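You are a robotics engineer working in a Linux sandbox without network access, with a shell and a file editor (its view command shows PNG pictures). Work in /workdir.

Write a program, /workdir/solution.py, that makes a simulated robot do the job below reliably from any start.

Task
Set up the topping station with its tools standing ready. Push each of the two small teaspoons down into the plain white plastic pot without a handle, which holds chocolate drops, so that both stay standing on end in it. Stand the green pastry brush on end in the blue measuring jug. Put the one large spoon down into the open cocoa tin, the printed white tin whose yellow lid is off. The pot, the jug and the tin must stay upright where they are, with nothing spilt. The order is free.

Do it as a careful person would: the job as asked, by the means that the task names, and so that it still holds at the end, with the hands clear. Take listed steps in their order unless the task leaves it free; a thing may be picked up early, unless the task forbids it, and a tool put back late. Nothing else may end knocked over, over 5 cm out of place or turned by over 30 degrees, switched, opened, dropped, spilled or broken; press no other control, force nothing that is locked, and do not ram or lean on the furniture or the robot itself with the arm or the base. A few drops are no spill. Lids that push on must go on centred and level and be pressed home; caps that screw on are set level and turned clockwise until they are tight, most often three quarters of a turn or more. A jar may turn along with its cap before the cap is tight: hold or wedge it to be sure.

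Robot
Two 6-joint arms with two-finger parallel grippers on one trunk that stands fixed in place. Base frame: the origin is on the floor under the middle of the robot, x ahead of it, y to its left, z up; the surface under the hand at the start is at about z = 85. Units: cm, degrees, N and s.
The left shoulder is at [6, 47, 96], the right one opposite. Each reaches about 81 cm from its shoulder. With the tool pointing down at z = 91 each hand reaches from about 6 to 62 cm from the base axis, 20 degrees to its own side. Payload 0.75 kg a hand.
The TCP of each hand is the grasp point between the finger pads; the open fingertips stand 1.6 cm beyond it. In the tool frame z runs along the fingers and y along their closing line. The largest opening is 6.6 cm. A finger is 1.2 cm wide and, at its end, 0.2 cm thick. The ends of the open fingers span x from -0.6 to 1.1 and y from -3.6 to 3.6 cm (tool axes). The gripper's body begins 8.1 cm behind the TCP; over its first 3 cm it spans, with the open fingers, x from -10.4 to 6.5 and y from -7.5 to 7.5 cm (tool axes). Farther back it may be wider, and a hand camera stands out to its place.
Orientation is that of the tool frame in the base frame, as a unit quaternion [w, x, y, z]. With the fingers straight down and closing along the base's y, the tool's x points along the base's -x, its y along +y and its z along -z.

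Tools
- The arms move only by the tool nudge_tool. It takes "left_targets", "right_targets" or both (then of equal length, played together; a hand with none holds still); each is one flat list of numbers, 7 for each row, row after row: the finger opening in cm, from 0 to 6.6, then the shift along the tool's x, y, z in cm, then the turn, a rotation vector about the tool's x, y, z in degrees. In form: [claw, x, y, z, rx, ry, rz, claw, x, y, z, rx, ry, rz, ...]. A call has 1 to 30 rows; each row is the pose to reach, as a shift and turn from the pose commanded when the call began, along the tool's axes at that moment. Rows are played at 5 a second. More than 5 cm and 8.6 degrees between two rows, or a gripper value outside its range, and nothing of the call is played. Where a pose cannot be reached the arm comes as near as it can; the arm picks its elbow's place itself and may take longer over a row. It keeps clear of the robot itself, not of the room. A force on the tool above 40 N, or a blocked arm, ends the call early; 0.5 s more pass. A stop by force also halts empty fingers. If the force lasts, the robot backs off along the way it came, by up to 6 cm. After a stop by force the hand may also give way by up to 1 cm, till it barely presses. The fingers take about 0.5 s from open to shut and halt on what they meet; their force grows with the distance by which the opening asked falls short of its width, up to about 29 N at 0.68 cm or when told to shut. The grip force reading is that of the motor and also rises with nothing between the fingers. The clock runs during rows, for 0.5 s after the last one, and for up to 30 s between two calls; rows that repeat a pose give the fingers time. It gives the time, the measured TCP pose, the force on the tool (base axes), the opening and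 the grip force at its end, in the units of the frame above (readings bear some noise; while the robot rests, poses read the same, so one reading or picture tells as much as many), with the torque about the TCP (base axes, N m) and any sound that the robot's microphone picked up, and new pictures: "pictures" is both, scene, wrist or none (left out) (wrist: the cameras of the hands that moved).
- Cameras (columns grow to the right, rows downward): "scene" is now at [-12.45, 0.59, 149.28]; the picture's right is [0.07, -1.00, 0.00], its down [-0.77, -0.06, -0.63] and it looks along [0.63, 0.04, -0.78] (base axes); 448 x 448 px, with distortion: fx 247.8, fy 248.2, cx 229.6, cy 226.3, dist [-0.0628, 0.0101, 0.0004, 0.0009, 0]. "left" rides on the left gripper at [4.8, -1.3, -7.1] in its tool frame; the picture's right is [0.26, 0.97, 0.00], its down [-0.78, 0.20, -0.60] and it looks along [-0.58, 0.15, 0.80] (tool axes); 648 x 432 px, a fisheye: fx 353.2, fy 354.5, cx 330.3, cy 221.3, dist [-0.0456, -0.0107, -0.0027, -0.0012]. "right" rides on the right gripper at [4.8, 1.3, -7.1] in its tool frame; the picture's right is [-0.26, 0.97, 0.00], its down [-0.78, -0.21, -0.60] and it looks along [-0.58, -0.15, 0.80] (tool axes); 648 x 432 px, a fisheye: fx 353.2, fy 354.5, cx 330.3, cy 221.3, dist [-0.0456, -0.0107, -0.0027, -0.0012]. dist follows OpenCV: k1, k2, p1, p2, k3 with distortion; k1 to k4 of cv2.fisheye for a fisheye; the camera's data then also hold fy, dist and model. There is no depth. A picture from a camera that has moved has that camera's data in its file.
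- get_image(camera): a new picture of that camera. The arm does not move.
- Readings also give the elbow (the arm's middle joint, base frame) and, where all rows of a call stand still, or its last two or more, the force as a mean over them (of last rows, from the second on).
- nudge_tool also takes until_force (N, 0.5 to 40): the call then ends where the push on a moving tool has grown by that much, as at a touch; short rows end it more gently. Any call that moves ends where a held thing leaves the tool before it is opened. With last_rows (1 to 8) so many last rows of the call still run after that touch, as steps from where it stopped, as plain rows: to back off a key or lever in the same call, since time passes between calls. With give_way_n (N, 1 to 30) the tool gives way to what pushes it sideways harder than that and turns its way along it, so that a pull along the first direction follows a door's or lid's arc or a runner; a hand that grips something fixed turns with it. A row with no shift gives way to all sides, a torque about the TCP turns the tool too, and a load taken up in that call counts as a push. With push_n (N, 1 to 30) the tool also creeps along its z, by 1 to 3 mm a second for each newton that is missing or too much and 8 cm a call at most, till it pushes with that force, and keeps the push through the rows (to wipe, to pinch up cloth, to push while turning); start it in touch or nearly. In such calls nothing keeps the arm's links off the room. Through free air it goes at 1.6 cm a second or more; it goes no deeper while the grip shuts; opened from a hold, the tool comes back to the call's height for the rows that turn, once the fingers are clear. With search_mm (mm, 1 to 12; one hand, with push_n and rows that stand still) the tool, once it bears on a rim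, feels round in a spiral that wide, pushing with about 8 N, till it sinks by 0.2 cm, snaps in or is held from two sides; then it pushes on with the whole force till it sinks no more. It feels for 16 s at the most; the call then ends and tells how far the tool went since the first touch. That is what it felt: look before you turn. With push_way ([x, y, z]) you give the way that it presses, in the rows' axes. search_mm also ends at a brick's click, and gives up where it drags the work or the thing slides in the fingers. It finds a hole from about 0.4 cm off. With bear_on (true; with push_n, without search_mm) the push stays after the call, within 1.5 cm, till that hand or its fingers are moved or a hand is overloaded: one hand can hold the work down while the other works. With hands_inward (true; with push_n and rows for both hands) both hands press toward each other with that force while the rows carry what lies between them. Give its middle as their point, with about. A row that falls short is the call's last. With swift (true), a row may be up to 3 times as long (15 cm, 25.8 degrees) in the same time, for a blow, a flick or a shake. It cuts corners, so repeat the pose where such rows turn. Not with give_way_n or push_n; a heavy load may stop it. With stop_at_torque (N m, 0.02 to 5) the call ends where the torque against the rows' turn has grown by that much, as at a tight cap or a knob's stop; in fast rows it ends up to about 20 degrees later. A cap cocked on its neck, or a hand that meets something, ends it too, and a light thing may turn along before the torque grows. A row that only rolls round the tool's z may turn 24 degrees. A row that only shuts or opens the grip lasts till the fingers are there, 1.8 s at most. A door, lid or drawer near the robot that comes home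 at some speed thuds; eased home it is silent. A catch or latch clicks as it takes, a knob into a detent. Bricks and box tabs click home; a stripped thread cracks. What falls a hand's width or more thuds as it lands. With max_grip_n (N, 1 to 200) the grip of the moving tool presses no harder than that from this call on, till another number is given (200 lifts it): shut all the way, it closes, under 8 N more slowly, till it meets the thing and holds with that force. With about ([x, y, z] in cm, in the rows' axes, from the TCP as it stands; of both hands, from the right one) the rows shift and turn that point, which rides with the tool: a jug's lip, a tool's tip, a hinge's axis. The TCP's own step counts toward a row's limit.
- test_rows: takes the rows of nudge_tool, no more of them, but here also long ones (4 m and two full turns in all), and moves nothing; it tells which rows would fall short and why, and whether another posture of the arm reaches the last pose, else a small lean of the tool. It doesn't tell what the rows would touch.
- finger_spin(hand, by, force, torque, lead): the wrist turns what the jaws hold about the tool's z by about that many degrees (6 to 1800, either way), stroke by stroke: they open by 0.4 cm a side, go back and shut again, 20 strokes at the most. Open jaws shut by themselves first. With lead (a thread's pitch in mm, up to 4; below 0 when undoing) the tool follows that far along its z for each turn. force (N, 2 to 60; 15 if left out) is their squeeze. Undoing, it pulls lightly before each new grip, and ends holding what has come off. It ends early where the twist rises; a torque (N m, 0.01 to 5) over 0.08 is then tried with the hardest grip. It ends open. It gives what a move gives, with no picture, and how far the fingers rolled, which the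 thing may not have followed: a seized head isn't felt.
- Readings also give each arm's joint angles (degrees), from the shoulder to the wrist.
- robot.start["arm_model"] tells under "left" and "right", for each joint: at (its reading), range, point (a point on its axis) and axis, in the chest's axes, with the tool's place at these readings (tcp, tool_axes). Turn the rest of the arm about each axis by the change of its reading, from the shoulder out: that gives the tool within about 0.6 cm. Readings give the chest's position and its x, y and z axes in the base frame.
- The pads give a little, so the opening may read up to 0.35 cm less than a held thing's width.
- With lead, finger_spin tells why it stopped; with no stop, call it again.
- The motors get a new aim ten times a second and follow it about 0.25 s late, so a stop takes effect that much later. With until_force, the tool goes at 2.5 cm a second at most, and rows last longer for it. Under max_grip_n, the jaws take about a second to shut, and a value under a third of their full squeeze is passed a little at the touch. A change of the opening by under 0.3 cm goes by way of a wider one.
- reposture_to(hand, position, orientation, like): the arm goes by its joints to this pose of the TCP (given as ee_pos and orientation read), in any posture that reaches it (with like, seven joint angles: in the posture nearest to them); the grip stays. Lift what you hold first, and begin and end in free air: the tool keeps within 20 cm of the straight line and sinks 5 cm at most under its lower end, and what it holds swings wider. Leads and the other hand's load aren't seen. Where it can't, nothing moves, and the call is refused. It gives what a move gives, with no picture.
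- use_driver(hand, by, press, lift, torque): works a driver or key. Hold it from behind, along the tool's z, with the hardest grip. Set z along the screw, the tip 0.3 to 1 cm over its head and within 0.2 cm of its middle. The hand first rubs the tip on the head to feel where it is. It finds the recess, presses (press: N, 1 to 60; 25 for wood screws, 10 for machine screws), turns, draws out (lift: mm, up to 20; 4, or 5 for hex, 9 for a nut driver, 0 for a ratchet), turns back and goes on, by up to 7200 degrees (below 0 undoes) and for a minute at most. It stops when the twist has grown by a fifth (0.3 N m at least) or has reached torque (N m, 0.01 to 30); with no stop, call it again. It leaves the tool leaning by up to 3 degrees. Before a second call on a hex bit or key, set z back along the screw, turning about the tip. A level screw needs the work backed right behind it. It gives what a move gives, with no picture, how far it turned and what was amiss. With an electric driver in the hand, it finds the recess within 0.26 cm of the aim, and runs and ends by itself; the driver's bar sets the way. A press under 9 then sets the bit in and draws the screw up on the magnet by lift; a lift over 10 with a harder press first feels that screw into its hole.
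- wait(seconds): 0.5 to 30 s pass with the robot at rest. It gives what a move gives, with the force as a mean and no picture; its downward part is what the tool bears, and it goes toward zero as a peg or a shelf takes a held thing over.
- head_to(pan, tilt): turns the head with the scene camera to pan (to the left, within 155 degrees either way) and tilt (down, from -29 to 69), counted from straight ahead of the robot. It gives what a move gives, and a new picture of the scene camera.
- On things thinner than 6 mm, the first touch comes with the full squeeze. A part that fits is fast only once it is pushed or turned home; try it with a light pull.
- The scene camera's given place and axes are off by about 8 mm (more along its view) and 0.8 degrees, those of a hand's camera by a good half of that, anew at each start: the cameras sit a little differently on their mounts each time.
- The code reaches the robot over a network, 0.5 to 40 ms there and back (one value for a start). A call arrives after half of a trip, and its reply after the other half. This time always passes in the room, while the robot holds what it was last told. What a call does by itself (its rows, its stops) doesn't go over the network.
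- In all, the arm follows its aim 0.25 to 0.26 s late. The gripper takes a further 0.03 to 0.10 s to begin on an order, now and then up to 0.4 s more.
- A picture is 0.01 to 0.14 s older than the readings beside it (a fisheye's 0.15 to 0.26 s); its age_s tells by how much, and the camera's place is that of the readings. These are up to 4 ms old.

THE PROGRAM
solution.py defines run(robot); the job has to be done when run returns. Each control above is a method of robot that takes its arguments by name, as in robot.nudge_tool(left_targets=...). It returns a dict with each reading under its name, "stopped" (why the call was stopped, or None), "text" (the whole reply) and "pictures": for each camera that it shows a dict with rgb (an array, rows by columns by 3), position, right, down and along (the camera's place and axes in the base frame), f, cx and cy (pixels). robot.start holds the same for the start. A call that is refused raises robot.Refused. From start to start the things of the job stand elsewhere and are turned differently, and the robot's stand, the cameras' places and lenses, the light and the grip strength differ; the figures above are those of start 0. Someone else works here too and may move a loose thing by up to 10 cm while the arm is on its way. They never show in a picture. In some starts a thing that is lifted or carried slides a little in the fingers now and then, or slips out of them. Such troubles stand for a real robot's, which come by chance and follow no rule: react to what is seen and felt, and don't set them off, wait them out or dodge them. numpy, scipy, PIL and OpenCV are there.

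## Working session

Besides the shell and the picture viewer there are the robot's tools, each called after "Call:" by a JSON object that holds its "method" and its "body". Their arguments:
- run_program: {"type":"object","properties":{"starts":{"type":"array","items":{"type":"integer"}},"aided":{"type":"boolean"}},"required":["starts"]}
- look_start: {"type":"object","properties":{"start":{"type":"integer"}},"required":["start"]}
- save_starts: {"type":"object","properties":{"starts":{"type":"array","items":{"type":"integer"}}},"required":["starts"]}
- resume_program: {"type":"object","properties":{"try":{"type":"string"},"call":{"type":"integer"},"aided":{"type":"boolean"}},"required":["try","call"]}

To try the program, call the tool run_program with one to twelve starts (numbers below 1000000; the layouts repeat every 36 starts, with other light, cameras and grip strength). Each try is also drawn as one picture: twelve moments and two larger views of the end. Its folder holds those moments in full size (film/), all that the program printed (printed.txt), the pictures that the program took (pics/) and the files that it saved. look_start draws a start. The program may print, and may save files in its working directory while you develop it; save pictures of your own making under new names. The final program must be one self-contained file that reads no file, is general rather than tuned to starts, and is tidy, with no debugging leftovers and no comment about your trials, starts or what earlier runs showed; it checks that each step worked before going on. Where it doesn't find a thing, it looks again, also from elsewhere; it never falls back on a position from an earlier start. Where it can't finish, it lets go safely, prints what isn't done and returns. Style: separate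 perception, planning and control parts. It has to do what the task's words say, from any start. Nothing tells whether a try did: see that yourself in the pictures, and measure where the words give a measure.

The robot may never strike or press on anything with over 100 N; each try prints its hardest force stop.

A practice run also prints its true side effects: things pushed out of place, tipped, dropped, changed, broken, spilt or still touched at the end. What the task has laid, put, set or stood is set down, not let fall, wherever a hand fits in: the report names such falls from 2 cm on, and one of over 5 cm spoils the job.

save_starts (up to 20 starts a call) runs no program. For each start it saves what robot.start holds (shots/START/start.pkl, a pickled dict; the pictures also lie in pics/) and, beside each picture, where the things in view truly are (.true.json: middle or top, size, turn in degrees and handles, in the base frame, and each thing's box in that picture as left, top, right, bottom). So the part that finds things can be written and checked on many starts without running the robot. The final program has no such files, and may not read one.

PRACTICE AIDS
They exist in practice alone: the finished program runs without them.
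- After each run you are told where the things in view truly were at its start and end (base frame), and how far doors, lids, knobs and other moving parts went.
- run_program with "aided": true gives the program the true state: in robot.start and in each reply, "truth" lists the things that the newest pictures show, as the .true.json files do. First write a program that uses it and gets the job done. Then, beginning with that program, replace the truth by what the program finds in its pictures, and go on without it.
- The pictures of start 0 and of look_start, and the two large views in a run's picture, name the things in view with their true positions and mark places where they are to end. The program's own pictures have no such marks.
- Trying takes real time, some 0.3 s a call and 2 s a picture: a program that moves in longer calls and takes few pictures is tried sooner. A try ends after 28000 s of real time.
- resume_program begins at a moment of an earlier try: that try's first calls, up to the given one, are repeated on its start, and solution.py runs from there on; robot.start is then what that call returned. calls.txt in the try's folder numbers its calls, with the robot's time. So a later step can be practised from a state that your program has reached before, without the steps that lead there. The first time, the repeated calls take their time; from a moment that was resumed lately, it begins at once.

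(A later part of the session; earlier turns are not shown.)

```bash
cd /workdir; cat src/10_view.py src/11_flat.py
```

```text
# ======================================================================================
# Perception: pictures, edges and outline fitting
# ======================================================================================

class Edges:
    """Thin edges, 0 to 255, for each pixel and each of a few directions of the edge's normal.

    'any' tells how busy the picture is at each pixel, 0 to 1, whatever the direction.
    """
    BINS = 8

    def __init__(self, maps, busy):
        self.maps = maps
        self.any = busy
        self._wider = {}

    @classmethod
    def of(cls, image, blur, faint):
        normals = heading(np.arange(cls.BINS) * 180 / cls.BINS)[:, :2].astype(np.float32)

        def slopes(picture):
            gradients = [np.gradient(channel) for channel in cv2.split(picture)]
            yy, xy, xx = (sum(g[i] * g[j] for g in gradients) / len(gradients) for i, j in ((0, 0), (0, 1), (1, 1)))
            return (np.sqrt(np.maximum(xx * c * c + 2 * xy * c * s + yy * s * s, 0)) for c, s in normals)

        sharp = cv2.GaussianBlur(image, (0, 0), blur)
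        across, crests = [], []
        for normal, slope, detail in zip(normals, slopes(sharp),
                                         slopes(sharp - cv2.GaussianBlur(sharp, (0, 0), 3 * blur))):
            ahead, behind = (cv2.warpAffine(slope, np.c_[np.eye(2), way * normal], slope.shape[::-1])
                             for way in (1, -1))
            across.append(np.minimum(slope, detail))
            crests.append(slope >= np.maximum(ahead, behind))
        steepest = reduce(np.maximum, across)
        noise = np.percentile(steepest, 35)
        maps = []
        for i, crest in enumerate(crests):
            strength = np.maximum(across[i] - 0.6 * across[i - cls.BINS // 2] - noise, 0)
            thin = crest * strength / (strength + faint + 1.5 * noise)
            maps.append(cv2.convertScaleAbs(cv2.GaussianBlur(thin, (0, 0), 0.9 * blur), alpha=255 * 2.3 * blur))
        busy = np.maximum(steepest - 1.5 * noise, 0)
        return cls(np.dstack(maps), busy / (busy + faint + 1.5 * noise))

    def wider(self, radius):
        """The same edges spread by some pixels, for a coarse search."""
        radius = int(round(radius))
        if radius < 1:
            return self
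        if radius not in self._wider:
            disc = cv2.getStructuringElement(cv2.MORPH_ELLIPSE, (2 * radius + 1, 2 * radius + 1))
            self._wider[radius] = Edges(cv2.GaussianBlur(cv2.dilate(self.maps, disc), (0, 0), radius / 2), self.any)
        return self._wider[radius]


class View:
    """A picture with its camera, and the mask of the pixels that show the room."""

    def __init__(self, picture, zoom=1):
        self.rgb = cv2.resize(np.asarray(picture["rgb"], np.uint8), None, fx=zoom, fy=zoom,
                              interpolation=cv2.INTER_CUBIC)
        axes = np.array([picture["right"], picture["down"], picture["along"]], float).T
        self.pose = Pose(np.array(picture["position"], float), Rotation.from_matrix(axes).as_matrix())
        self.focal = zoom * np.array([picture["f"], picture.get("fy", picture["f"])])
        self.centre = zoom * (np.array([picture["cx"], picture["cy"]]) + 0.5) - 0.5
        self.dist = list(picture.get("dist", ())) + [0.0] * 5
        self.fisheye = picture.get("model") == "fisheye"
        self.blur = 0.6 + 0.4 * zoom
        self.free = np.zeros(self.rgb.shape[:2], np.uint8)
        self.free[3:-3, 3:-3] = 1
        if self.fisheye:
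            v, u = np.indices(self.free.shape)
            self.free[np.hypot(u - self.centre[0], v - self.centre[1]) > 0.95 * self.focal[0]] = 0

    def project(self, points):
        local = (points - self.pose.p) @ self.pose.R
        x, y, z = local[..., 0], local[..., 1], local[..., 2]
        k = self.dist
        if self.fisheye:
            r = np.hypot(x, y) + 1e-9
            t = np.minimum(np.arctan2(r, z), 1.3)
            s = t * t
            gain = t * (1 + s * (k[0] + s * (k[1] + s * (k[2] + s * k[3])))) / r
            u, v = x * gain, y * gain
        else:
            z = np.maximum(z, 1.0)
            x, y = x / z, y / z
            s = np.minimum(x * x + y * y, 3.0)
            gain = 1 + s * (k[0] + s * (k[1] + s * k[4]))
            u = x * gain + 2 * k[2] * x * y + k[3] * (s + 2 * x * x)
            v = y * gain + 2 * k[3] * x * y + k[2] * (s + 2 * y * y)
        return np.stack([u, v], -1) * self.focal + self.centre

    def pixels(self, points):
        """Row and column indices of points; what is outside lands on the masked border."""
        return self.indices(self.project(points))

    def indices(self, uv):
        rows, columns = self.free.shape
        return (np.clip(uv[..., 1] + 0.5, 0, rows - 1).astype(np.int32),
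                np.clip(uv[..., 0] + 0.5, 0, columns - 1).astype(np.int32))

    def scale_at(self, point):
        """Pixels to the centimetre."""
        return self.focal[0] / norm(point - self.pose.p)

    def hide(self, points, margin):
        """Masks the convex outline of the points, and some pixels around it."""
        hull = cv2.convexHull(np.clip(self.project(points), -4000, 4000).astype(np.int32))
        cv2.fillConvexPoly(self.free, hull, 0)
        cv2.polylines(self.free, [hull], True, 0, 2 * int(margin) + 1)

    def hide_balls(self, centres, radii, margin):
        for centre, radius in zip(centres, radii):
            if (centre - self.pose.p) @ self.pose.R[:, 2] > 5:
                size = int((radius + margin) * self.scale_at(centre))
                cv2.circle(self.free, self.project(centre).astype(int), size, 0, -1)

    def copy(self):
        twin = copy.copy(self)
        twin.free = self.free.copy()
        return twin

    def without_blue(self):
        blue = cv2.dilate(self.blue, np.ones((5, 5))) > 0.4
        twin = self.copy()
        twin.free[blue] = 0
        return twin

    @cached_property
    def light(self):
        """Log brightness of the colours, with the colour cast taken out."""
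        light = np.log(self.rgb.astype(np.float32) + 12.0)
        shown = light[self.free > 0][::7]
        return light - np.median(shown - shown.mean(-1, keepdims=True), 0)

    @cached_property
    def smooth(self):
        return cv2.GaussianBlur(self.light, (0, 0), 0.8 * self.blur)

    @cached_property
    def grey(self):
        return cv2.GaussianBlur(self.light.mean(-1), (0, 0), self.blur)

    @cached_property
    def green(self):
        r, g, b = cv2.split(cv2.GaussianBlur(self.light, (0, 0), self.blur))
        return np.clip((g - np.maximum(r, b) - 0.06) / 0.36, 0, 1)

    @cached_property
    def blue(self):
        r, g, b = cv2.split(cv2.GaussianBlur(self.light, (0, 0), self.blur))
        return np.clip((b - r - 0.2) / 0.3, 0, 1) * (b > g)

    @cached_property
    def warm(self):
        return np.clip(cv2.GaussianBlur(self.light[..., 0] - self.light[..., 2], (0, 0), 1.5 * self.blur), -0.2, 0.2)

    @cached_property
    def coloured(self):
        return np.clip((np.ptp(cv2.GaussianBlur(self.light, (0, 0), self.blur), axis=-1) - 0.2) / 0.15, 0, 1)

    @cached_property
    def edges(self):
        return Edges.of(self.light, self.blur, 0.006)

    @cached_property
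    def green_edges(self):
        return Edges.of(self.green, self.blur, 0.025)

    def mean_at(self, image, points):
        """Mean of an image over the unmasked points of each row."""
        return self.mean_over(image, self.pixels(points))

    def mean_over(self, image, pixels):
        seen = self.free[pixels]
        return (image[pixels] * seen).sum(-1) / (seen.sum(-1) + 1e-3)

    def support(self, edges, points, tangents):
        """How well edges follow each row of outline points, and how much of it is in view."""
        uv = self.project(points)
        way = self.project(points + 0.1 * tangents) - uv
        bins = np.round(np.arctan2(way[..., 0], -way[..., 1]) * Edges.BINS / np.pi).astype(np.int32)
        rows, columns = self.indices(uv)
        seen = self.free[rows, columns]
        total = (edges.maps[rows, columns, bins % Edges.BINS] * seen).sum(-1) / 255
        return total / (seen.sum(-1) + 0.05 * seen.shape[-1]), seen.mean(-1)


def scores_of(score, tries):
    return np.concatenate([score(tries[i:i + 2000]) for i in range(0, len(tries), 2000)])


def climb(score, start, spans, rounds=5):
    """Maximises a score by ever finer grids around the best try. Returns it with its score."""
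    spans = np.array(spans, float)
    ticks = (0, -1, 1) if np.count_nonzero(spans) > 3 else (0, -0.5, 0.5, -1, 1)
    pattern = grid(*[ticks if span else (0,) for span in spans]) * spans
    best = np.array(start, float)
    for n in range(rounds):
        tries = best + pattern * 0.62 ** n
        scores = score(tries)
        best = tries[np.argmax(scores)]
    return best, float(scores.max())


def peaks(tries, scores, apart, count):
    """The best tries whose places lie apart."""
    found = []
    scores = scores.copy()
    while len(found) < count and np.isfinite(scores.max()):
        found.append(tries[np.argmax(scores)])
        scores[norm(tries[:, :2] - found[-1][:2]) < apart] = -np.inf
    return found


# ======================================================================================
# Perception: the hand's own fingers
# ======================================================================================

FULL_OPENING = 6.6
FINGERTIP_Z = 1.6
FINGERTIP_X = (-0.25, 0.75)


def fingertips(opening):
    """The corners of both fingers' ends, in the tool frame."""
    return grid(FINGERTIP_X, (-opening / 2, opening / 2), (FINGERTIP_Z,))


def finger_body(side, opening):
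    """Points on the edges of one finger, in the tool frame."""
    tip = grid(FINGERTIP_X, (0.0, 0.25), (FINGERTIP_Z,))
    waist = grid((-2.2, 2.3), (0.3, 2.4), (-3.2,))
    root = grid((-3.0, 3.0), (0.5, 3.3), (-6.0,))
    t = np.linspace(0, 1, 6)[:, None, None]
    points = np.concatenate([tip + (waist - tip) * t, waist + (root - waist) * t]).reshape(-1, 3)
    return (points + [0, opening / 2, 0]) * [1, side, 1]


def camera_mount_error(view, tool):
    """The true place of a hand's camera less its given one, in tool axes, from the open fingers."""
    camera = tool.inverse().point(view.pose.p)
    t = np.linspace(0.1, 1, 8)[:, None]
    outline, outward = [], []
    for side in (-1, 1):
        far = side * camera[1] < 0
        corners = np.array([(-2.0, 0.9 if far else 0.42), (-1.0, 0.0), (0.0, 0.0),
                            (-0.36 if far else -0.45, 1.5)]) + [FINGERTIP_X[1], FULL_OPENING / 2]
        for a, b in zip(corners, corners[1:]):
            outline.append((a + (b - a) * t) * [1, side])
            outward.append(np.tile(unit([b[1] - a[1], a[0] - b[0]]) * [1, side], (len(t), 1)))
    outline = np.c_[np.concatenate(outline), np.full(6 * len(t), FINGERTIP_Z)]
    outward = np.c_[np.concatenate(outward), np.zeros(6 * len(t))]

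    def contrast(shifts, gap):
        outside, inside = (view.grey[view.pixels(tool.point(outline + way * outward - shifts[:, None]))]
                           for way in (gap, -gap))
        return np.clip(outside - inside, -0.3, 0.6).mean(-1)

    tries = grid(*[steps(1.2, 0.12)] * 3)
    best = tries[np.argmax(scores_of(lambda s: contrast(s, 0.15), tries))]
    best, score = climb(lambda s: contrast(s, 0.06), best, (0.15, 0.15, 0.2))
    return best if score > 0.2 else None


# ======================================================================================
# Perception: utensils lying on the table
# ======================================================================================

FAINTEST = 0.15     # the lowest score at which an outline may be that of a utensil


def flat_outline(kind, close):
    """Outline points with tangents, and points around them where the table must be bare.

    For a close view, more of them lie near the handle's end.
    """
    end, gap = kind.outlined, 0.7 if close else 1.1
    cap = np.linspace(0, 1, 9 if close else 5)[1:] ** 2 * kind.half_width(0.9)
    half = np.r_[cap, 0.9 + (end - 1.05) * np.linspace(0, 1, 28) ** (1.5 if close else 1)]
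    along, side = np.r_[half[::-1], 0, half], np.r_[-np.ones_like(half), 0, np.ones_like(half)]
    points = vector(along, side * kind.half_width(along), kind.height(along))
    across = np.outer((-0.6, -0.2, 0.2, 0.6), (0, 1, 0))
    tangents = np.concatenate([unit(np.gradient(points, axis=0)), np.tile((0, -1, 0), (4, 1))])
    points = np.concatenate([points, kind.spine(end) + across * kind.half_width(end)])
    along = np.linspace(0, end, 16)
    beyond = grid(gap * np.array([0.7, 1.1, 1.5]), (-0.3, 0.3), (0,))
    around = [vector(along, side * (kind.half_width(along) + gap), kind.height(along)) for side in (-1, 1)]
    return points, tangents, np.concatenate([*around, kind.spine(0) - beyond, kind.spine(end) + beyond])


def flat_poses(tries, pivot):
    """Poses from rows of x, y, yaw and height, which place the point 'pivot' cm from the handle's end."""
    R = turn_z(tries[:, 2])
    return Pose(vector(tries[:, 0], tries[:, 1], tries[:, 3]) - pivot * R[:, :, 0], R)


def flat_score(view, kind, spread=0.0, close=False):
    """Scores poses of a lying utensil by the edges along its outline and the calm around it."""
    edges = (view.green_edges if kind is BRUSH else view.edges).wider(spread)
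    points, tangents, around = flat_outline(kind, close)
    middle = points[::4] * [1, 0, 1]

    def score(poses):
        outline, ways = poses.points(points), tangents @ transposed(poses.R)
        facing = np.sign(np.sum((ways @ turn_z(-90)) * (view.pose.p - outline), -1))
        outline[..., 2] -= 0.45 * kind.thickness * facing
        support, seen = view.support(edges, outline, ways)
        if kind is not BRUSH:
            support -= 0.6 * view.mean_at(view.coloured, poses.points(middle))
        hidden = np.maximum((0.3 if close else 0.7) - seen, 0)
        return support - view.mean_at(edges.any, poses.points(around)) - 2 * hidden
    return score


def find_utensils(view, kinds, area):
    """All likely utensils of the given kinds with the head on the area's points, the best first."""
    if BRUSH in kinds:
        evidence = view.green
    else:
        evidence = view.edges.any * (1 - cv2.dilate(view.coloured, np.ones((7, 7))))

    def ring(radius):
        at = view.pixels(area[:, None] + UP + radius * heading(np.arange(0, 360, 30)))
        return (evidence[at] * view.free[at]).mean(-1)

    blob = (ring(0.5) + ring(1.1)) / 2 - ring(3.2)
    seeds = peaks(area[blob > 0.1], blob[blob > 0.1], 2.5, 16) if (blob > 0.1).any() else []
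    found = []
    for seed, kind in itertools.product(seeds, kinds):
        tries = grid(steps(1.0, 0.5), steps(1.0, 0.5), np.arange(0, 360, 4), (TABLE,)) + [*seed[:2], 0, 0]
        widest = 0.83 * kind.outlined
        coarse, fine = flat_score(view, kind, 0.25 * view.scale_at(seed)), flat_score(view, kind)
        best = tries[np.argmax(scores_of(lambda rows: coarse(flat_poses(rows, widest)), tries))]
        best[:2] -= heading(best[2])[:2] * (widest - kind.outlined / 2)
        best, score = climb(lambda rows: fine(flat_poses(rows, kind.outlined / 2)), best, (0.5, 0.5, 3, 0), 6)
        found.append(Utensil(kind, flat_poses(best[None], kind.outlined / 2)[0], score))
    distinct = []   # a small spoon's outline also fits a part of the large one, so the length counts too
    for one in sorted(found, key=lambda u: -u.score * u.kind.length ** 0.75):
        if one.score > FAINTEST and not any(overlap(one, other) for other in distinct):
            distinct.append(one)
    return distinct


def overlap(one, other):
    return np.mean(norm(one.spine()[:, None] - other.spine(30)).min(1) < 1.5) > 0.3


def refit_close(view, guess, pivot, reach, lengthwise):
    """Fits a lying utensil in a close view, within 'reach' cm across a guess and 'lengthwise' cm along it.

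    The hand's true angles differ from the read ones, so the table may seem to slope about the point 'pivot'.
    """
    kind = guess.kind
    origin = guess.pose @ Pose(vector(pivot, 0, 0), np.eye(3))

    def poses(rows):
        along, across, yaw, slope = rows.T
        R = turn_z(yaw) @ turn_y(slope)
        return origin @ Pose(vector(along * (lengthwise > 0), across, 0) - pivot * R[..., 0], R)

    def scoring(spread):
        score = flat_score(view, kind, spread * view.scale_at(guess.middle), close=True)
        return lambda rows: score(poses(rows)) - 0.015 * np.sum((rows / [reach, reach, 10, 4]) ** 2, -1)

    coarse, fine = scoring(0.16), scoring(0.04)
    tries = grid(steps(lengthwise, 0.45), steps(reach, 0.25), steps(9, 2.25), (-3, 0, 3))
    starts = [climb(coarse, best, (0.3, 0.15, 1.2, 2), 4)[0] for best in peaks(tries, scores_of(coarse, tries), 0.6, 5)]
    best, score = max((climb(fine, best, (0.25, 0.12, 1, 1.2), 6) for best in starts), key=lambda fit: fit[1])
    return Utensil(kind, poses(best * [1, 1, 1, 0]), score)
```

```bash
cd /workdir; cat src/12_vessel.py src/13_held.py; cat dev/logger.py; cat dev/tools.py; ls runs | tail -12
```

```text
# ======================================================================================
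# Perception: vessels
# ======================================================================================

def vessel_frames(view, feet):
    """Frames at the vessels' feet with x towards the camera."""
    return Pose(feet, turn_z(bearing(view.pose.p - feet)))


def wall_points(kind, angles, levels, share=1.0):
    rows = grid(angles, levels)
    radius = share * (kind.foot_radius + (kind.rim_radius - kind.foot_radius) * rows[:, 1:])
    return heading(rows[:, 0]) * radius + UP * kind.height * rows[:, 1:]


def vessel_body(vessel):
    return vessel.foot + wall_points(vessel.kind, np.arange(0, 360, 20), (0, 1))


def vessel_crown(vessel):
    """Points around the handles that may stand out of a vessel."""
    rings = [(x, y, top) + radius * heading(np.arange(0, 360, 30)) for x, y, radius, _, top in leaning_columns(vessel)]
    return np.concatenate([vessel_body(vessel)[1::2], *rings])


def vessel_outline(kind, distance, elevation):
    """Rim, sides and near foot of a vessel seen from its +x, as points with tangents."""
    flare = (kind.rim_radius - kind.foot_radius) / kind.height
    graze = np.degrees(np.arccos(np.clip(kind.foot_radius / distance + flare * np.tan(np.radians(elevation)), 0, 0.9)))
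    rim, foot = np.arange(0, 360, 12.0), np.linspace(-graze, graze, 10)
    levels = np.linspace(0.06, 0.9, 11)
    points = [wall_points(kind, rim, (1,)), wall_points(kind, foot, (0,)), wall_points(kind, (-graze, graze), levels)]
    sides = unit(UP + flare * heading(np.repeat((-graze, graze), len(levels))))
    return np.concatenate(points), np.concatenate([heading(rim + 90), heading(foot + 90), sides])


def vessel_score(view, kind, near, spread=0.0):
    """Scores frames of a vessel that stands about at 'near' by its outline and its looks."""
    ray = view.pose.p - near
    points, tangents = vessel_outline(kind, norm(ray[:2]), 90 - angle_between(ray, UP))
    wall = wall_points(kind, np.linspace(-50, 50, 5), (0.2, 0.45, 0.7))
    lining = wall_points(kind, np.linspace(130, 230, 5), (0.76, 0.87))
    beside = wall_points(kind, (-100, -80, 80, 100), (0.2, 0.5, 0.8), 1.45)
    edges = view.edges.wider(spread)

    def score(frames):
        support, seen = view.support(edges, frames.points(points), tangents @ transposed(frames.R))
        places = [view.pixels(frames.points(part)) for part in (wall, lining, beside)]

        def means(image):
            return np.array([view.mean_over(image, place) for place in places])

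        blue = means(view.blue)     # each of these holds the values of the wall, the lining and what is beside
        if kind is JUG:             # blue outside and inside
            looks = 0.6 * np.minimum(blue[:2] - 0.7, 0).sum(0)
        elif kind is TIN:           # light outside, dark inside
            grey = means(view.grey)
            looks = (0.5 * np.clip(grey[0] - grey[1] - 0.5, -1, 0) + 0.4 * np.clip(grey[0] - grey[2] + 0.3, -1, 0)
                     - blue[0])
        else:                       # plain and warm white throughout
            warm, grey = means(view.warm), means(view.grey)
            looks = (0.1 - 0.35 * means(edges.any)[:2].sum(0) + 3 * np.clip(warm[:2].min(0) - warm[2] - 0.07, -0.15, 0)
                     - 0.4 * np.maximum(np.abs(grey[0] - grey[1]) - 0.35, 0) - blue[0])
        return support + looks - 2 * np.maximum(0.6 - seen, 0)
    return score


def find_vessel(view, kind, area, step):
    """The best fit of a vessel with its foot on the area's points, which lie 'step' apart."""
    near = area.mean(0)

    def on_table(score):
        return lambda rows: score(vessel_frames(view, vector(rows[:, 0], rows[:, 1], TABLE)))

    coarse = on_table(vessel_score(view, kind, near, 0.45 * step * view.scale_at(near)))
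    fits = []
    for start in peaks(area, scores_of(coarse, area), 3.0, 6):
        fine = on_table(vessel_score(view, kind, start))
        tries = start[:2] + grid(steps(2.1, 0.3), steps(1.2, 0.3)) * step
        fits.append(climb(fine, tries[np.argmax(fine(tries))], (0.25, 0.25), 3))
    best, score = max(fits, key=lambda fit: fit[1])
    vessel = Vessel(kind, np.array([*best, TABLE]), score)
    if kind is JUG:
        vessel.handle_bearings = jug_handle_bearings(view, vessel)
    return vessel


JUG_HANDLE = np.array([(7.0, 0, 13.6), (8.5, 0, 13.4)] + [(9.5, 0, z) for z in np.linspace(12.5, 4.5, 6)])


def jug_handle_bearings(view, jug):
    """The bearings at which the handle shows, or else those at which the jug would hide it."""
    outside = view.copy()
    outside.hide(vessel_body(jug), 2)
    bearings = np.arange(0, 360, 10.0)
    at = view.pixels(Pose(jug.foot, turn_z(bearings)).points(JUG_HANDLE))
    blue = cv2.dilate(view.blue, np.ones((5, 5)))[at]
    seen = outside.free[at]
    belief = ((2 * blue - 1) * seen).sum(-1)
    return tuple(bearings[belief >= belief.max() - 2.5])


def close_score(view, vessel, spread=0.0):
    """Scores frames of a known vessel in a close view, in which the jug may hide a part of it."""
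    view = view if vessel.kind is JUG else view.without_blue()
    return vessel_score(view, vessel.kind, vessel.foot, spread * view.scale_at(vessel.mouth))


def vessel_sureness(view, vessel):
    """How well a close view shows the vessel where it is believed."""
    return close_score(view, vessel)(vessel_frames(view, vessel.foot + grid(*[steps(0.3, 0.15)] * 3))).max()


def align_view(view, vessel, reach):
    """Moves the camera so that the vessel in its picture is where it is believed. Returns the fit's score."""
    base = vessel_frames(view, vessel.foot)
    ray = unit(vessel.mouth - view.pose.p)
    axes = np.array([base.R[:, 1], np.cross(ray, base.R[:, 1]), ray])

    def frames(rows):
        R = turn(rows[:, 3:] @ base.R.T[:2]) @ base.R
        return Pose(vessel.mouth + rows[:, :3] @ axes - R[:, :, 2] * vessel.kind.height, R)

    def scoring(spread):
        score = close_score(view, vessel, spread)
        return lambda rows: score(frames(rows)) - 0.015 * np.sum((rows[:, 2:] / [3, 4, 4]) ** 2, -1)

    coarse, medium, fine = scoring(0.4), scoring(0.15), scoring(0)
    tries = grid(steps(reach, 0.6), steps(reach, 0.6), (-3, 0, 3), (-4, 0, 4), (-4, 0, 4))
    starts = peaks(tries, scores_of(coarse, tries), 1.0, 4)
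    for score in (coarse, medium):
        starts = [climb(score, start, (0.45, 0.45, 2, 3, 3), 4)[0] for start in starts]
    best, score = max((climb(fine, start, (0.25, 0.25, 1.2, 2, 2), 7) for start in starts), key=lambda fit: fit[1])
    view.pose = base @ frames(best[None])[0].inverse() @ view.pose
    return score


# ======================================================================================
# Perception: a utensil in the hand, over its vessel
# ======================================================================================

UNKNOWN_CHANGE = 0.2
SURE_HELD = 0.23


def window_at(view, place):
    row, column = view.pixels(place)
    return np.s_[max(row - 110, 0):row + 110, max(column - 110, 0):column + 110]


def swayed(image, shift):
    return cv2.warpAffine(image, np.c_[np.eye(2), shift], image.shape[1::-1], borderMode=cv2.BORDER_REPLICATE)


def steady(view, before, place):
    """Makes up for what a camera has swayed since an earlier view from the same spot."""
    window = window_at(before, place)
    now, then = view.smooth[window], before.smooth[window]
    alike = cv2.GaussianBlur(np.float32(np.abs(now - then).max(-1) < 0.4) * view.free[window], (0, 0), 4) ** 4
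    details = [(grey - cv2.GaussianBlur(grey, (0, 0), 3)) * alike for grey in (then.mean(-1), now.mean(-1))]

    def likeness(shifts):
        return -np.array([np.abs(swayed(details[0], shift) - details[1]).sum() for shift in shifts])

    view.centre = before.centre + climb(likeness, (0, 0), (4, 4), 6)[0]
    return view


def change_map(view, before, place):
    """How surely each pixel differs from an earlier view, 0 to 1."""
    window = window_at(view, place)
    now, then = view.smooth, swayed(before.smooth, view.centre - before.centre)
    then += np.median((now - then)[window], (0, 1))
    near = cv2.getStructuringElement(cv2.MORPH_CROSS, (3, 3))
    change = np.maximum(np.maximum(now - cv2.dilate(then, near), cv2.erode(then, near) - now), 0).mean(-1)
    change /= change + 0.025 + 2 * np.median(np.abs(now - then)[window])
    change[(view.free & before.free) == 0] = UNKNOWN_CHANGE
    change[arm_mask(view, (then - now).mean(-1), view.scale_at(place))] = UNKNOWN_CHANGE
    return change


def arm_mask(view, darkening, scale):
    """Where a black arm has come into the picture: large solid patches that have gone dark."""
    disc = cv2.getStructuringElement(cv2.MORPH_ELLIPSE, (2 * int(0.45 * scale) + 1,) * 2)
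    solid = cv2.morphologyEx(np.uint8((darkening > 0.4) & (view.green < 0.3)), cv2.MORPH_OPEN, disc)
    _, labels, stats, _ = cv2.connectedComponentsWithStats(solid)
    large = (stats[:, cv2.CC_STAT_AREA] > 30 * scale ** 2)[labels] * solid
    return cv2.dilate(large, disc) > 0


def body_points(utensil, eye, along):
    """Points on a stretch of a utensil as it shows to an eye, and points beside it, in its own frame."""
    kind = utensil.kind
    sideways = unit(np.cross(utensil.pose.inverse().point(eye), (1, 0, 0)))
    width = kind.half_width(along)
    belly = np.maximum(0.33 * (width - 0.45), 0) * (kind is not BRUSH)
    middle = kind.spine(along) - np.outer(belly, UP)
    half = np.hypot(width * sideways[1], (belly + kind.thickness / 2) * sideways[2])[:, None]
    return (np.concatenate([middle + share * half * sideways for share in (-0.7, 0, 0.7)]),
            np.concatenate([middle + way * (half + 0.75) * sideways for way in (1, -1)]))


def change_score(view, change, guess, body, beside):
    """Scores poses of a utensil by the change on it less that beside it, in a coarse or a fine way."""
    images = [cv2.GaussianBlur(change, (0, 0), spread * view.scale_at(guess.tip)) for spread in (0.07, 0.3)]

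    def score(poses, coarse):
        on, off = (images[coarse][view.pixels(poses.points(part))].mean(-1) for part in (body, beside))
        return on - off
    return score


def fit_hanging(view, before, guess, ways, reaches, lean_axis, most_lean):
    """Fits a held utensil by shifting it along two ways and leaning it about its head."""
    kind = guess.kind
    body, beside = body_points(guess, view.pose.p, np.r_[np.linspace(kind.hold + 1.5, kind.head - 2.5, 10),
                                                        np.linspace(kind.head - 2, kind.length - 0.3, 12)])
    beyond = kind.spine(kind.length) + grid((0.7, 1.1, 1.5), (-0.4, 0.4), (-0.4, 0.4))
    score = change_score(view, change_map(view, before, guess.middle), guess, body, np.concatenate([beside, beyond]))

    def poses(rows):
        R = turn(rows[:, 2:] * lean_axis) @ guess.pose.R
        return Pose(guess.at(kind.head) + rows[:, :2] @ ways - rotated(R, kind.spine(kind.head)), R)

    def total(coarse):
        def scores(rows):
            tried = poses(rows)
            at_fingers = (tried.point(kind.spine(kind.hold)) - guess.at(kind.hold)) @ np.linalg.pinv(ways)
            doubt = 0.1 * np.sum((at_fingers / reaches) ** 2, -1) + 0.13 * (rows[:, 2] / most_lean) ** 2
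            return score(tried, coarse) - doubt
        return scores

    tries = grid(steps(reaches[0] + most_lean / 8, 0.4), steps(reaches[1], 0.4), steps(most_lean, 4))
    spans = np.array([0.3, 0.3, 3.0])
    starts = [climb(total(True), start, spans, 3)[0] for start in peaks(tries, scores_of(total(True), tries), 1.0, 4)]
    best = max((climb(total(False), start, spans) for start in starts), key=lambda fit: fit[1])[0]
    found = poses(best[None])
    return Utensil(kind, found[0], float(score(found, False)[0])), best


def fit_side(view, before, guess, closing):
    """Fits a held utensil's lean, which is likeliest about the fingers' closing line, and its place across a view."""
    ahead = unit((guess.middle - view.pose.p) * [1, 1, 0])
    lean_axis = unit(ahead + 4 * (ahead @ closing) * closing * [1, 1, 0])
    seen = fit_hanging(view, before, guess, np.array([np.cross(ahead, UP), UP]), (4.5, 4.0), lean_axis, 32)[0]
    ray, hold = unit(seen.middle - view.pose.p), guess.kind.hold
    return seen.shifted(ray * ((guess.at(hold) - seen.at(hold)) @ ahead) / (ray @ ahead))


def fit_distance(view, before, guess, eye):
    """Fits what a look from the eye leaves open, the distance and the lean towards it, in a second view."""
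    ray = unit(guess.at(guess.kind.head) - eye)
    seen, shift = fit_hanging(view, before, guess, np.array([ray, UP]), (5.0, 0.9), unit(np.cross(ray, UP)), 12)
    return seen.shifted(-shift[1] * UP)


def fit_standing(view, before, vessel, guess):
    """Finds the handle of a utensil that was let go in a vessel, wherever it has come to lean."""
    kind = guess.kind
    body, beside = body_points(guess, view.pose.p, np.linspace(0.4, kind.length - vessel.kind.height + 1.5, 8))
    score = change_score(view, change_map(view, before, vessel.mouth), guess, body, beside)

    def poses(rows):
        tops = vessel.mouth + vector(rows[:, 0], rows[:, 1], 0)
        axis = np.cross(guess.pose.R[:, 0], unit(guess.tip - tops))
        R = turn(unit(axis) * angle_between(guess.pose.R[:, 0], guess.tip - tops)[:, None]) @ guess.pose.R
        return Pose(guess.tip - rotated(R, kind.spine(kind.length)), R)

    tries = grid(*[steps(vessel.kind.rim_radius + 0.5, 0.25)] * 2)
    scores = score(poses(tries), False) - 0.02 * angle_between(poses(tries).R[:, :, 0], guess.pose.R[:, 0]) / 5
    return Utensil(kind, poses(tries)[np.argmax(scores)], float(scores.max()))


import pickle as _pk, traceback as _tb, time as _time
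np.set_printoptions(precision=1,suppress=True,linewidth=200)
def freeze(x):
    if isinstance(x,View): return ('@View',{k:freeze(v) for k,v in x.__dict__.items() if k in('pose','focal','centre','dist','fisheye','blur')},cv2.imencode('.png',x.free)[1],x.src,x.zoom)
    if isinstance(x,(VesselKind,UtensilKind)): return ('@Kind',x.name)
    if isinstance(x,(Pose,Vessel,Utensil,Table,Plan,Room)): return ('@Obj',type(x).__name__,{k:freeze(v) for k,v in x.__dict__.items()})
    if isinstance(x,dict): return ('@Dict',[(freeze(k),freeze(v)) for k,v in x.items()])
    if isinstance(x,(list,tuple)): return type(x)(freeze(v) for v in x)
    if isinstance(x,np.ndarray): return x.copy()
    if isinstance(x,(int,float,str,bool,type(None),np.generic)): return x
    return None
_vinit=View.__init__
def _vi(s,picture,zoom=1): _vinit(s,picture,zoom); s.src=picture; s.zoom=zoom
View.__init__=_vi
class Logged:
    def __init__(s,robot): s.robot=robot; s.start=robot.start; s.Refused=robot.Refused; s.log=[('start',{},robot.start)]; s.notes=[]; s.lines=[]; s.truth=None
    def __getattr__(s,n):
        def f(**k):
            r=getattr(s.robot,n)(**k); s.log.append((n,k,{a:b for a,b in r.items()})); s.truth=r.get('truth',s.truth) if r.get('pictures') else s.truth; return r
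        return f
    def save(s): _pk.dump(dict(log=s.log,notes=s.notes),open('log.pkl','wb')); open('trace.txt','w').write('\n'.join(s.lines)+'\n')
_run=run
Job.ROUNDS=14
def run(robot):
    R=Logged(robot)
    def say(t): R.lines.append(f'[{len(R.log)-1}] {t}')
    def spy(owner,name,show,keep=True):
        f=getattr(owner,name) if owner else globals()[name]
        def g(*a,**k):
            pre=freeze(a) if keep else None; r=f(*a,**k)
            if keep: R.notes.append((name,len(R.log)-1,pre,freeze(r),R.truth))
            t=show(r,*a,**k)
            if t: say(t)
            return r
        setattr(owner,name,g) if owner else globals().__setitem__(name,g)
    def tr(names): return ' '.join(f"{t['name'][:9]}{t['centre']}t{t['tilt']}" for t in R.truth or () if t['name'] in names and t['centre'][2]>87)
    def rel(kind):
        T=R.truth or (); v=[t for t in T if t['name'].endswith(kind.vessel.name)]; u=[t for t in T if t['name'].split()[-1]==kind.name and t['centre'][2]>88]
        if not(v and u): return None,None
        u=max(u,key=lambda t:t['centre'][2]); foot=np.array([*v[0]['centre'][:2],85])-(1.5*heading(v[0]['yaw']) if kind is BRUSH else 0)
        return np.array(u['centre'])-foot,u['tilt']
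    spy(None,'refit_close',lambda r,v,g,p,reach,lw: f"   handle {r.score:.2f} {g.pose.inverse().point(r.at(p))[:2]-[p,0]} {wrapped(r.yaw-g.yaw):.0f} z{g.pose.p[2]:.1f}"+('' if lw else ' frozen'))
    spy(None,'align_view',lambda r,v,ves,reach: f"   align {r:.2f}")
    spy(None,'vessel_sureness',lambda r,v,ves: f"   sure {r:.2f}" if r<0.38 else None,False)
    spy(None,'fit_side',lambda r,v,b,g,cl: f"   side {r.score:.2f} off {r.at(g.kind.hold)-g.at(g.kind.hold)} rot {rotvec_of(r.pose.R@g.pose.R.T)[:2]}")
    spy(None,'fit_distance',lambda r,v,b,g,e: f"   dist {r.score:.2f} off {r.at(g.kind.hold)-g.at(g.kind.hold)} rot {rotvec_of(r.pose.R@g.pose.R.T)[:2]}")
    spy(None,'plan_showing',lambda r,k,room,load,e,views,tried: f"   show d{r.point(load.tip)-e.point(load.tip)} r{rotvec_of(r.R@e.R.T)} gap {sight_gaps(*body_balls(k,k.solve(r)[0],finger_balls(.8)),views[0].pose.p,r.points(load.front())).min():.1f}",False)
    def meas(r,s):
        if not r: return '   UNSEEN'
        t,tilt=rel(s.kind); u=Utensil(s.kind,s.arm.tool.shifted(s.error)@s.arm.load.pose); m=u.pose.point([s.kind.length/2,0,0.5*s.kind.height(s.kind.head)+0.15+0.13*(s.kind is BRUSH)])-s.vessel.foot
        return f"   belief{r} {m} tilt {angle_between(u.pose.R[:,2],UP):.0f}"+(f" ERR {m-t} true tilt {tilt}" if t is not None else '')
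    spy(Insertion,'measure',meas,False)
    spy(None,'fit_standing',lambda r,v,b,ves,g: f"   standing {r.score:.2f} lean {angle_between(r.pose.R[:,0],-UP):.0f} placed {g.middle-ves.foot} true {rel(g.kind)}")
    spy(Table,'utensils_in',lambda r,s,v,k,a: ('   wrist ' if v.fisheye else ' scene ')+' '.join(f'{u.kind.name[0]}{u.score:.2f}({u.middle[0]:.0f},{u.middle[1]:.0f},{u.yaw:.0f})' for u in r[:6]))
    spy(Table,'note_vessels',lambda r,s,v: ' vessels '+' '.join(f'{k.name}{x.score:.2f}{(x.foot-s.shift)[:2]}' for k,x in s.vessels.items())+f' shift {s.shift[:2]}')
    spy(Job,"plan",lambda p,s,u,*a: f" plan {u.kind.name} {p.hand} side {np.sign(p.grasp.R[0,0]):.0f} tilt {np.degrees(np.arcsin(p.grasp.R[0,2])):.0f} roll {np.degrees(np.arcsin(p.grasp.R[1,2])):.0f} hold {hold_of(p.grasp):.1f} cost {p.cost:.1f} {'RELAY' if p.relay else ''}",False)
    spy(Insertion,"lower",lambda r,s: f"   lowered {s.arm.tool.p-s.bottom.p} open {s.arm.opening} error {s.error}",False)
    spy(None,'plan_stand',lambda r,st,h,room,load,v,near: r and f"   stand face {unit((r.point(load.kind.spine(load.kind.length))-v.foot)*[1,1,0])@r.R[:,2]:.1f} at {bearing(r.p-v.foot):.0f}",False)
    spy(None,'take',lambda r,st,arm,u,g: f"  taken {arm.opening} hold {hold_of(arm.grasp):.1f}",False)
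    _ti=Trouble.__init__
    def ti(s,*a): _ti(s,*a); say('TROUBLE '+str(a))
    Trouble.__init__=ti
    try: _run(R)
    except Exception: print(_tb.format_exc()[-900:])
    finally: R.save()
import sys,pickle,json,time; sys.path.insert(0,'/workdir/dev')
from sol import *
from mont import mont
np.set_printoptions(precision=2,suppress=True,linewidth=200)
def draw_pts(im,view,P,col=(0,0,255),r=0):
    for u,v in view.project(np.asarray(P).reshape(-1,3)):
        if abs(u)<3000 and abs(v)<3000: cv2.circle(im,(int(round(u)),int(round(v))),r,col,-1)
def bgr(view,gamma=0.75,mask=False):
    im=(255*(view.rgb[...,::-1]/255.)**gamma).astype(np.uint8)
    if mask: im[view.free==0]=(im[view.free==0]*0.6+[60,0,60]).astype(np.uint8)
    return np.ascontiguousarray(im)
def draw_ut(im,view,u,col=(0,0,255),r=0): draw_pts(im,view,u.pose.points(flat_outline(u.kind,1)[0]),col,r)
def draw_ves(im,view,v,col=(0,0,255),r=0):
    ray=view.pose.p-v.foot; P,_=vessel_outline(v.kind,norm(ray[:2]),90-angle_between(ray,UP)); draw_pts(im,view,vessel_frames(view,v.foot).points(P),col,r)
def truth_things(T):
    U=[];V={}
    for t in T:
        c=np.array(t['centre'],float); n=t['name']
        k={'teaspoon':TEASPOON,'spoon':SPOON,'pastry brush':BRUSH}.get(n)
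        if k and not (k is BRUSH and c[0]>54):
            R=turn_z(t['yaw']); U.append(Utensil(k,Pose(np.array([*c[:2],85])-R[:,0]*k.length/2,R)))
        k={'cocoa tin':TIN,'chocolate drop pot':POT,'measuring jug':JUG}.get(n)
        if k: V[k]=Vessel(k,np.array([*c[:2],85])-(1.5*heading(t['yaw']) if k is JUG else 0),handle_bearings=(t['yaw'],) if k is JUG else ())
    return U,V
def shot(s):
    st=pickle.load(open(f'/workdir/shots/{s}/start.pkl','rb')); T={}
    for c in('scene','left','right'):
        for t in json.load(open(f'/workdir/shots/{s}/pics/000_{c}.true.json'))['things']: T[(t['name'],tuple(t['centre']))]=t
    return st,*truth_things(T.values())
def tool_of(r,h):
    q=r[h+'_orientation']; return Pose(np.array(r[h+'_ee_pos']),Rotation.from_quat([*q[1:],q[0]]).as_matrix())
import sol as _sol, glob
def thaw(x):
    if isinstance(x,tuple) and x and isinstance(x[0],str) and x[0][:1]=='@':
        if x[0]=='@Kind': return {k.name:k for k in (POT,TIN,JUG,TEASPOON,SPOON,BRUSH)}[x[1]]
        if x[0]=='@Dict': return {thaw(k):thaw(v) for k,v in x[1]}
        if x[0]=='@View':
            v=View(x[3],x[4]); v.__dict__.update({k:thaw(a) for k,a in x[1].items()}); v.free=cv2.imdecode(x[2],0); return v
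        o=object.__new__(getattr(_sol,x[1])); o.__dict__.update({k:thaw(v) for k,v in x[2].items()}); return o
    if isinstance(x,(list,tuple)): return type(x)(thaw(v) for v in x)
    return x
def notes(run,name=None,at=None):
    for d in sorted(glob.glob(f'/workdir/runs/{run}')):
        try: L=pickle.load(open(d+'/log.pkl','rb'))
        except FileNotFoundError: continue
        for n,i,a,r,t in L['notes']:
            if (name is None or n==name) and (at is None or i in at): yield d.split('/')[-1]+f':{i}',thaw(a),thaw(r),t
def crop(im,view,P,w,h,z=1):
    c=view.project(np.asarray(P)).astype(int); x=int(np.clip(c[0]-w//2,0,im.shape[1]-w)); y=int(np.clip(c[1]-h//2,0,im.shape[0]-h))
    return cv2.resize(im[y:y+h,x:x+w],None,fx=z,fy=z,interpolation=cv2.INTER_CUBIC)
def _job(a):
    d,name,f,every=a; out=[]
    for j,x in enumerate(notes(d,name)):
        if j%every==0:
            r=f(*x)
            if r is not None: out.append(r)
    return out
def pmap(f,run,name,every=1):
    from multiprocessing import Pool
    ds=[d.split('/')[-1] for r in run.split() for d in sorted(glob.glob(f'/workdir/runs/{r}'))]
    cv2.setNumThreads(1)
    with Pool(2,maxtasksperchild=1) as p: return [x for o in p.map(_job,[(d,name,f,every) for d in ds],1) for x in o]
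def readings(L,i):
    rd={}
    for n,k,r in L[max(0,i-12):i+1]: rd.update(r)
    return rd
021_start106
021_start114
021_start19
021_start25
021_start28
021_start29
022_start106
022_start111
022_start25
022_start42
022_start46
022_start9
```

```bash
cd /workdir; cat runs/022_start106/trace.txt | cut -c1-190 | sed -n 1,140p
```

```text
[4]  vessels jug0.65[ 67.3 -10.5] tin0.64[71.5 28. ] pot0.46[67.   8.1] shift [0. 0.]
[4]  scene t0.49(51,9,-70) b0.36(31,-11,-152) t0.35(26,9,98) s0.33(49,36,-128)
[4]  plan teaspoon left side 1 tilt 28 roll 0 hold 3.1 cost 3.9 
[6]    wrist t0.49(51,9,-69)
[6]  plan teaspoon left side 1 tilt 28 roll 0 hold 3.1 cost 3.9 
[8]    handle 0.74 [ 0.3 -0.4] -1 z85.0
[11]    handle 0.77 [-0.2 -0.1] -0 z85.0
[22]    handle 0.72 [ 0.1 -0.2] -1 z84.7
[25]   taken 0.75 hold 3.2
[25]    stand face 0.8 at -161
[27]    align 0.70
[27]    show d[-3.2  4.7  0. ] r[  5.7  19.2 -11.9] gap 1.8
[31]    side 0.39 off [ 0.4 -0.  -0.8] rot [0.6 1.5]
[31]    dist 0.44 off [-0.  -0.1 -0.2] rot [ 2.5 -0.2]
[31]    stand face 1.0 at 168
[31]    belief2 [-2.3  3.4 22.1] tilt 79 ERR [ 0.6  0.  -0.7] true tilt 83
[34]    side 0.45 off [ 0.3 -0.  -0.5] rot [-0.8 -3.7]
[34]    dist 0.01 off [-0.2 -0.9  0.4] rot [ 0.9 -0.2]
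[34]    stand face 1.0 at 168
[34]    belief1 [-1.2  0.4 22.3] tilt 107 ERR [ 0.8 -0.5 -1.1] true tilt 107
[54]    lowered [-0.  -0.  -0.2] open 0.72 error [ 0.7 -0.2 -1.4]
[57]    standing 0.41 lean 17 placed [-3.8  0.9  7. ] true (array([-4.3,  1.3,  7.6]), 102)
[61]  vessels jug0.65[ 67.2 -10.5] tin0.63[71.5 28. ] pot0.46[66.7  8. ] shift [-1.4 -0.3]
[61]  scene b0.38(29,-12,-152) t0.35(25,8,96) s0.33(48,35,-126)
[61]  plan teaspoon left side 1 tilt 20 roll 0 hold 3.1 cost 7.9 
[63]    wrist t0.46(27,8,98) s0.20(23,1,93) s0.16(23,12,101)
[63]  plan teaspoon left side 1 tilt 12 roll 0 hold 3.1 cost 8.6 
[65]    handle 0.81 [0.1 0.5] 0 z85.0
[70]    handle 0.83 [0.  0.1] -1 z85.0
[81]    handle 0.87 [-0.1  0.1] 0 z84.9
[84] TROUBLE ('the left arm was stopped: stopped in row 8 (left hand): the held thing left the tool; the commanded pose is now the measured one',)
[112]  vessels jug0.65[ 67.3 -10.5] tin0.63[71.5 28.1] pot0.46[67.3  8. ] shift [-1.2 -0.3]
[112]  scene b0.36(29,-12,-154) t0.35(26,7,95) s0.32(48,35,-124)
[112]  plan teaspoon left side -1 tilt 0 roll 0 hold 5.0 cost 9.7 RELAY
[114]    wrist t0.50(27,7,96) s0.17(20,2,-90)
[114]  plan teaspoon left side -1 tilt 0 roll 0 hold 5.0 cost 9.6 RELAY
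[116]    handle 0.68 [-0.   0.1] 1 z85.0 frozen
[119]    handle 0.54 [0.  0.1] -2 z85.0 frozen
[130]    handle 0.59 [-0.   0.2] 2 z84.8 frozen
[133]   taken 0.63 hold 5.1
[152]  vessels jug0.65[ 67.3 -10.5] tin0.64[71.5 28.1] pot0.47[67.4  8. ] shift [-0.9 -0.4]
[152]  scene t0.40(38,10,40) b0.35(30,-12,-154) s0.33(48,35,-127)
[152]  plan teaspoon left side 1 tilt 28 roll 0 hold 3.1 cost 5.5 
[154]    wrist t0.52(39,10,39) t0.18(25,6,91)
[154]  plan teaspoon left side 1 tilt 28 roll 0 hold 3.1 cost 5.5 
[156]    handle 0.74 [-0.4  0.2] 1 z85.0
[159]    handle 0.75 [-0.3  0. ] 0 z85.0
[169]    handle 0.72 [-0.  0.] 0 z85.2
[172]   taken 0.72 hold 3.1
[172]    stand face 0.8 at 105
[174]    align 0.70
[174]    show d[0. 0. 0.] r[0. 0. 0.] gap 3.5
[178]    side 0.50 off [ 1.4 -0.2 -0.1] rot [1.9 2.6]
[178]    dist 0.30 off [-0.  -0.2  0.2] rot [-0.9  0.2]
[178]    stand face 0.8 at 105
[178]    belief2 [ 0.4  1.1 22.8] tilt 99 ERR [ 0.6 -0.5 -0.1] true tilt 103
[195] TROUBLE ('the left arm was stopped: stopped in row 2 (left hand): the held thing left the tool; the commanded pose is now the measured one',)
[227]  vessels jug0.66[ 67.3 -10.5] tin0.64[71.5 28.1] pot0.42[68.1  8.3] shift [-0.7 -0.5]
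[227]  scene b0.35(30,-12,-152) s0.31(49,35,-128) s0.19(30,-10,20)
[227]  plan brush right side 1 tilt 5 roll 0 hold 3.4 cost 1.0 
[229]    wrist b0.67(30,-14,-156)
[229]  plan brush right side 1 tilt 5 roll 0 hold 3.4 cost 1.0 
[231]    handle 0.74 [-0.8 -0.8] -1 z85.0
[234]    handle 0.74 [-0.  -0.2] 0 z85.0
[244]    handle 0.72 [-0.2 -0.1] -0 z85.0
[247]   taken 2.28 hold 3.8
[247]    stand face 1.0 at -128
[249]    align 0.50
[249]    show d[0. 0. 0.] r[0. 0. 0.] gap 6.2
[253]    side 0.64 off [-0.2 -0.   0.6] rot [-0.9  1. ]
[253]    dist 0.59 off [ 0.4 -1.8 -1.2] rot [-0.8 -0.2]
[253]    stand face 1.0 at -128
[253]    belief2 [-1.1 -3.8 28.8] tilt 95 ERR [-0.3  0.  -0.7] true tilt 96
[257]    side 0.64 off [-0.2 -0.   0.7] rot [ 1.4 -1.6]
[257]    dist 0.50 off [ 0.1 -0.4 -0.2] rot [0.3 0.1]
[257]    stand face 1.0 at -128
[257]    belief2 [-1.4 -1.8 30.1] tilt 99 ERR [-0.2 -0.2 -0.1] true tilt 97
[280]    lowered [ 0.1 -0.1  1.3] open 2.22 error [ 0.1 -2.3 -0.1]
[283]    standing 0.61 lean 17 placed [-2.2 -3.2 12.1] true (array([-2.4, -3.4, 10.7]), 101)
[287]  vessels jug0.64[ 67.3 -10.3] tin0.63[71.5 28. ] pot0.43[67.8  8.2] shift [-0.8 -0.3]
[287]  scene s0.29(49,35,-128)
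[287]  plan spoon left side 1 tilt 14 roll 0 hold 5.6 cost 0.1 
[289]    wrist s0.57(48,35,-126)
[289]  plan spoon left side 1 tilt 14 roll 0 hold 5.6 cost 0.1 
[291]    handle 0.81 [1.3 1.1] 0 z85.0
[294]    handle 0.12 [0.  0.6] -4 z85.0
[294] TROUBLE ('the spoon is no longer under the hand',)
[298]  vessels jug0.65[ 67.3 -10.3] tin0.64[71.5 28.1] pot0.43[67.8  8. ] shift [-0.8 -0.3]
[298]  scene s0.33(52,26,-133)
[298]  plan spoon left side 1 tilt 5 roll 0 hold 5.6 cost 1.1 
[300]    wrist s0.56(52,26,-130)
[300]  plan spoon left side 1 tilt 5 roll 0 hold 5.6 cost 1.0 
[302]    handle 0.77 [0.3 0.2] -0 z85.0
[305]    handle 0.78 [0.4 0. ] -1 z85.0
[315]    handle 0.83 [-0.1  0. ] 0 z84.9
[318]   taken 0.93 hold 5.8
[318]    stand face 0.0 at -44
[320]    align 0.65
[320]    show d[0. 0. 0.] r[0. 0. 0.] gap 3.9
[324]    side 0.51 off [ 0.6 -0.4  0.2] rot [-6.1 -6.8]
[324]    dist 0.35 off [ 0.7  0.9 -0.4] rot [ 1.2 -0.8]
[324]    stand face 0.0 at -67
[324]    belief2 [ 2.1  0.1 26.2] tilt 100 ERR [-0.  -0.4 -0.8] true tilt 100
[328]    side 0.54 off [ 0.  -0.   0.1] rot [0.4 0.4]
[328]    dist 0.46 off [-0.1 -0.2 -0. ] rot [ 1.4 -0.9]
[328]    stand face 0.0 at -67
[328]    belief2 [ 0.  -0.5 26.8] tilt 92 ERR [-0.1 -0.4 -0.7] true tilt 93
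[351]    lowered [ 0.  -0.  -0.4] open 0.93 error [ 1.1  0.3 -0.1]
[354]    standing 0.21 lean 7 placed [-0.2 -0.1  9.5] true (array([0.9, 0.2, 9.9]), 84)
[358]  vessels jug0.64[ 67.3 -10.3] tin0.63[71.4 28. ] pot0.42[67.9  8.3] shift [-1.  -0.5]
[358]  scene 
[360]  scene t0.18(63,4,161)
[361] TROUBLE ('no hand gets at it',)
[362]  vessels jug0.65[ 67.4 -10.3] tin0.59[71.6 28.1] pot0.46[67.9  8.2] shift [-1.  -0.5]
[362]  scene 
[364]  scene t0.15(67,23,166)
[365] TROUBLE ('no hand gets at it',)
[366]  vessels jug0.64[ 67.4 -10.3] tin0.57[71.5 28. ] pot0.42[68.   8.2] shift [-1.  -0.5]
[366]  scene 
[368]  scene 
[370]  scene t0.41(22,-67,103) t0.33(22,-58,97) t0.25(23,-43,-99)
[371]  plan teaspoon right side 1 tilt 0 roll 0 hold 5.0 cost 18.3 RELAY
[373]    wrist t0.26(30,-71,-135) t0.26(21,-81,89) t0.25(28,-86,130) t0.21(22,-63,97) t0.19(31,-75,-120)
[375]    wrist t0.24(25,-79,-109) t0.19(31,-71,-140) t0.18(22,-60,95) t0.17(38,-76,178) t0.15(41,-79,161)
[375] TROUBLE ('it is not where it seemed to be',)
[377]  vessels jug0.65[ 67.4 -10.3] tin0.60[71.7 27.9] pot0.44[67.8  7.9] shift [-1.  -0.5]
[377]  scene t0.16(66,23,153)
[379]  scene t0.16(63,3,161)
[381]  scene t0.39(22,-66,103)
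[382]  plan teaspoon right side 1 tilt 0 roll 0 hold 5.0 cost 17.8 RELAY
[384]    wrist t0.27(31,-76,69) t0.25(27,-83,112) t0.20(29,-70,-137) t0.19(22,-65,89) t0.18(21,-85,79) t0.16(33,-84,89)
[386]    wrist t0.20(34,-70,-162) t0.19(40,-76,174) t0.18(26,-76,-119)
[386] TROUBLE ('it is not where it seemed to be',)
[388]  vessels jug0.64[ 67.4 -10.3] tin0.61[71.7 28. ] pot0.43[67.8  8. ] shift [-1.  -0.5]
[388]  scene t0.18(67,23,162)
[390]  scene t0.16(63,4,156)
[392]  scene t0.34(22,-58,98)
[393]  plan teaspoon right side 1 tilt 0 roll 0 hold 5.0 cost 17.7 RELAY
[395]    wrist t0.29(30,-74,77) t0.27(22,-54,81) t0.26(34,-79,64) t0.25(20,-72,94) t0.18(30,-69,-149)
[397]    wrist t0.23(22,-76,86) t0.20(21,-37,-83) t0.19(41,-70,153) t0.18(22,-49,-87) t0.17(22,-66,82)
```

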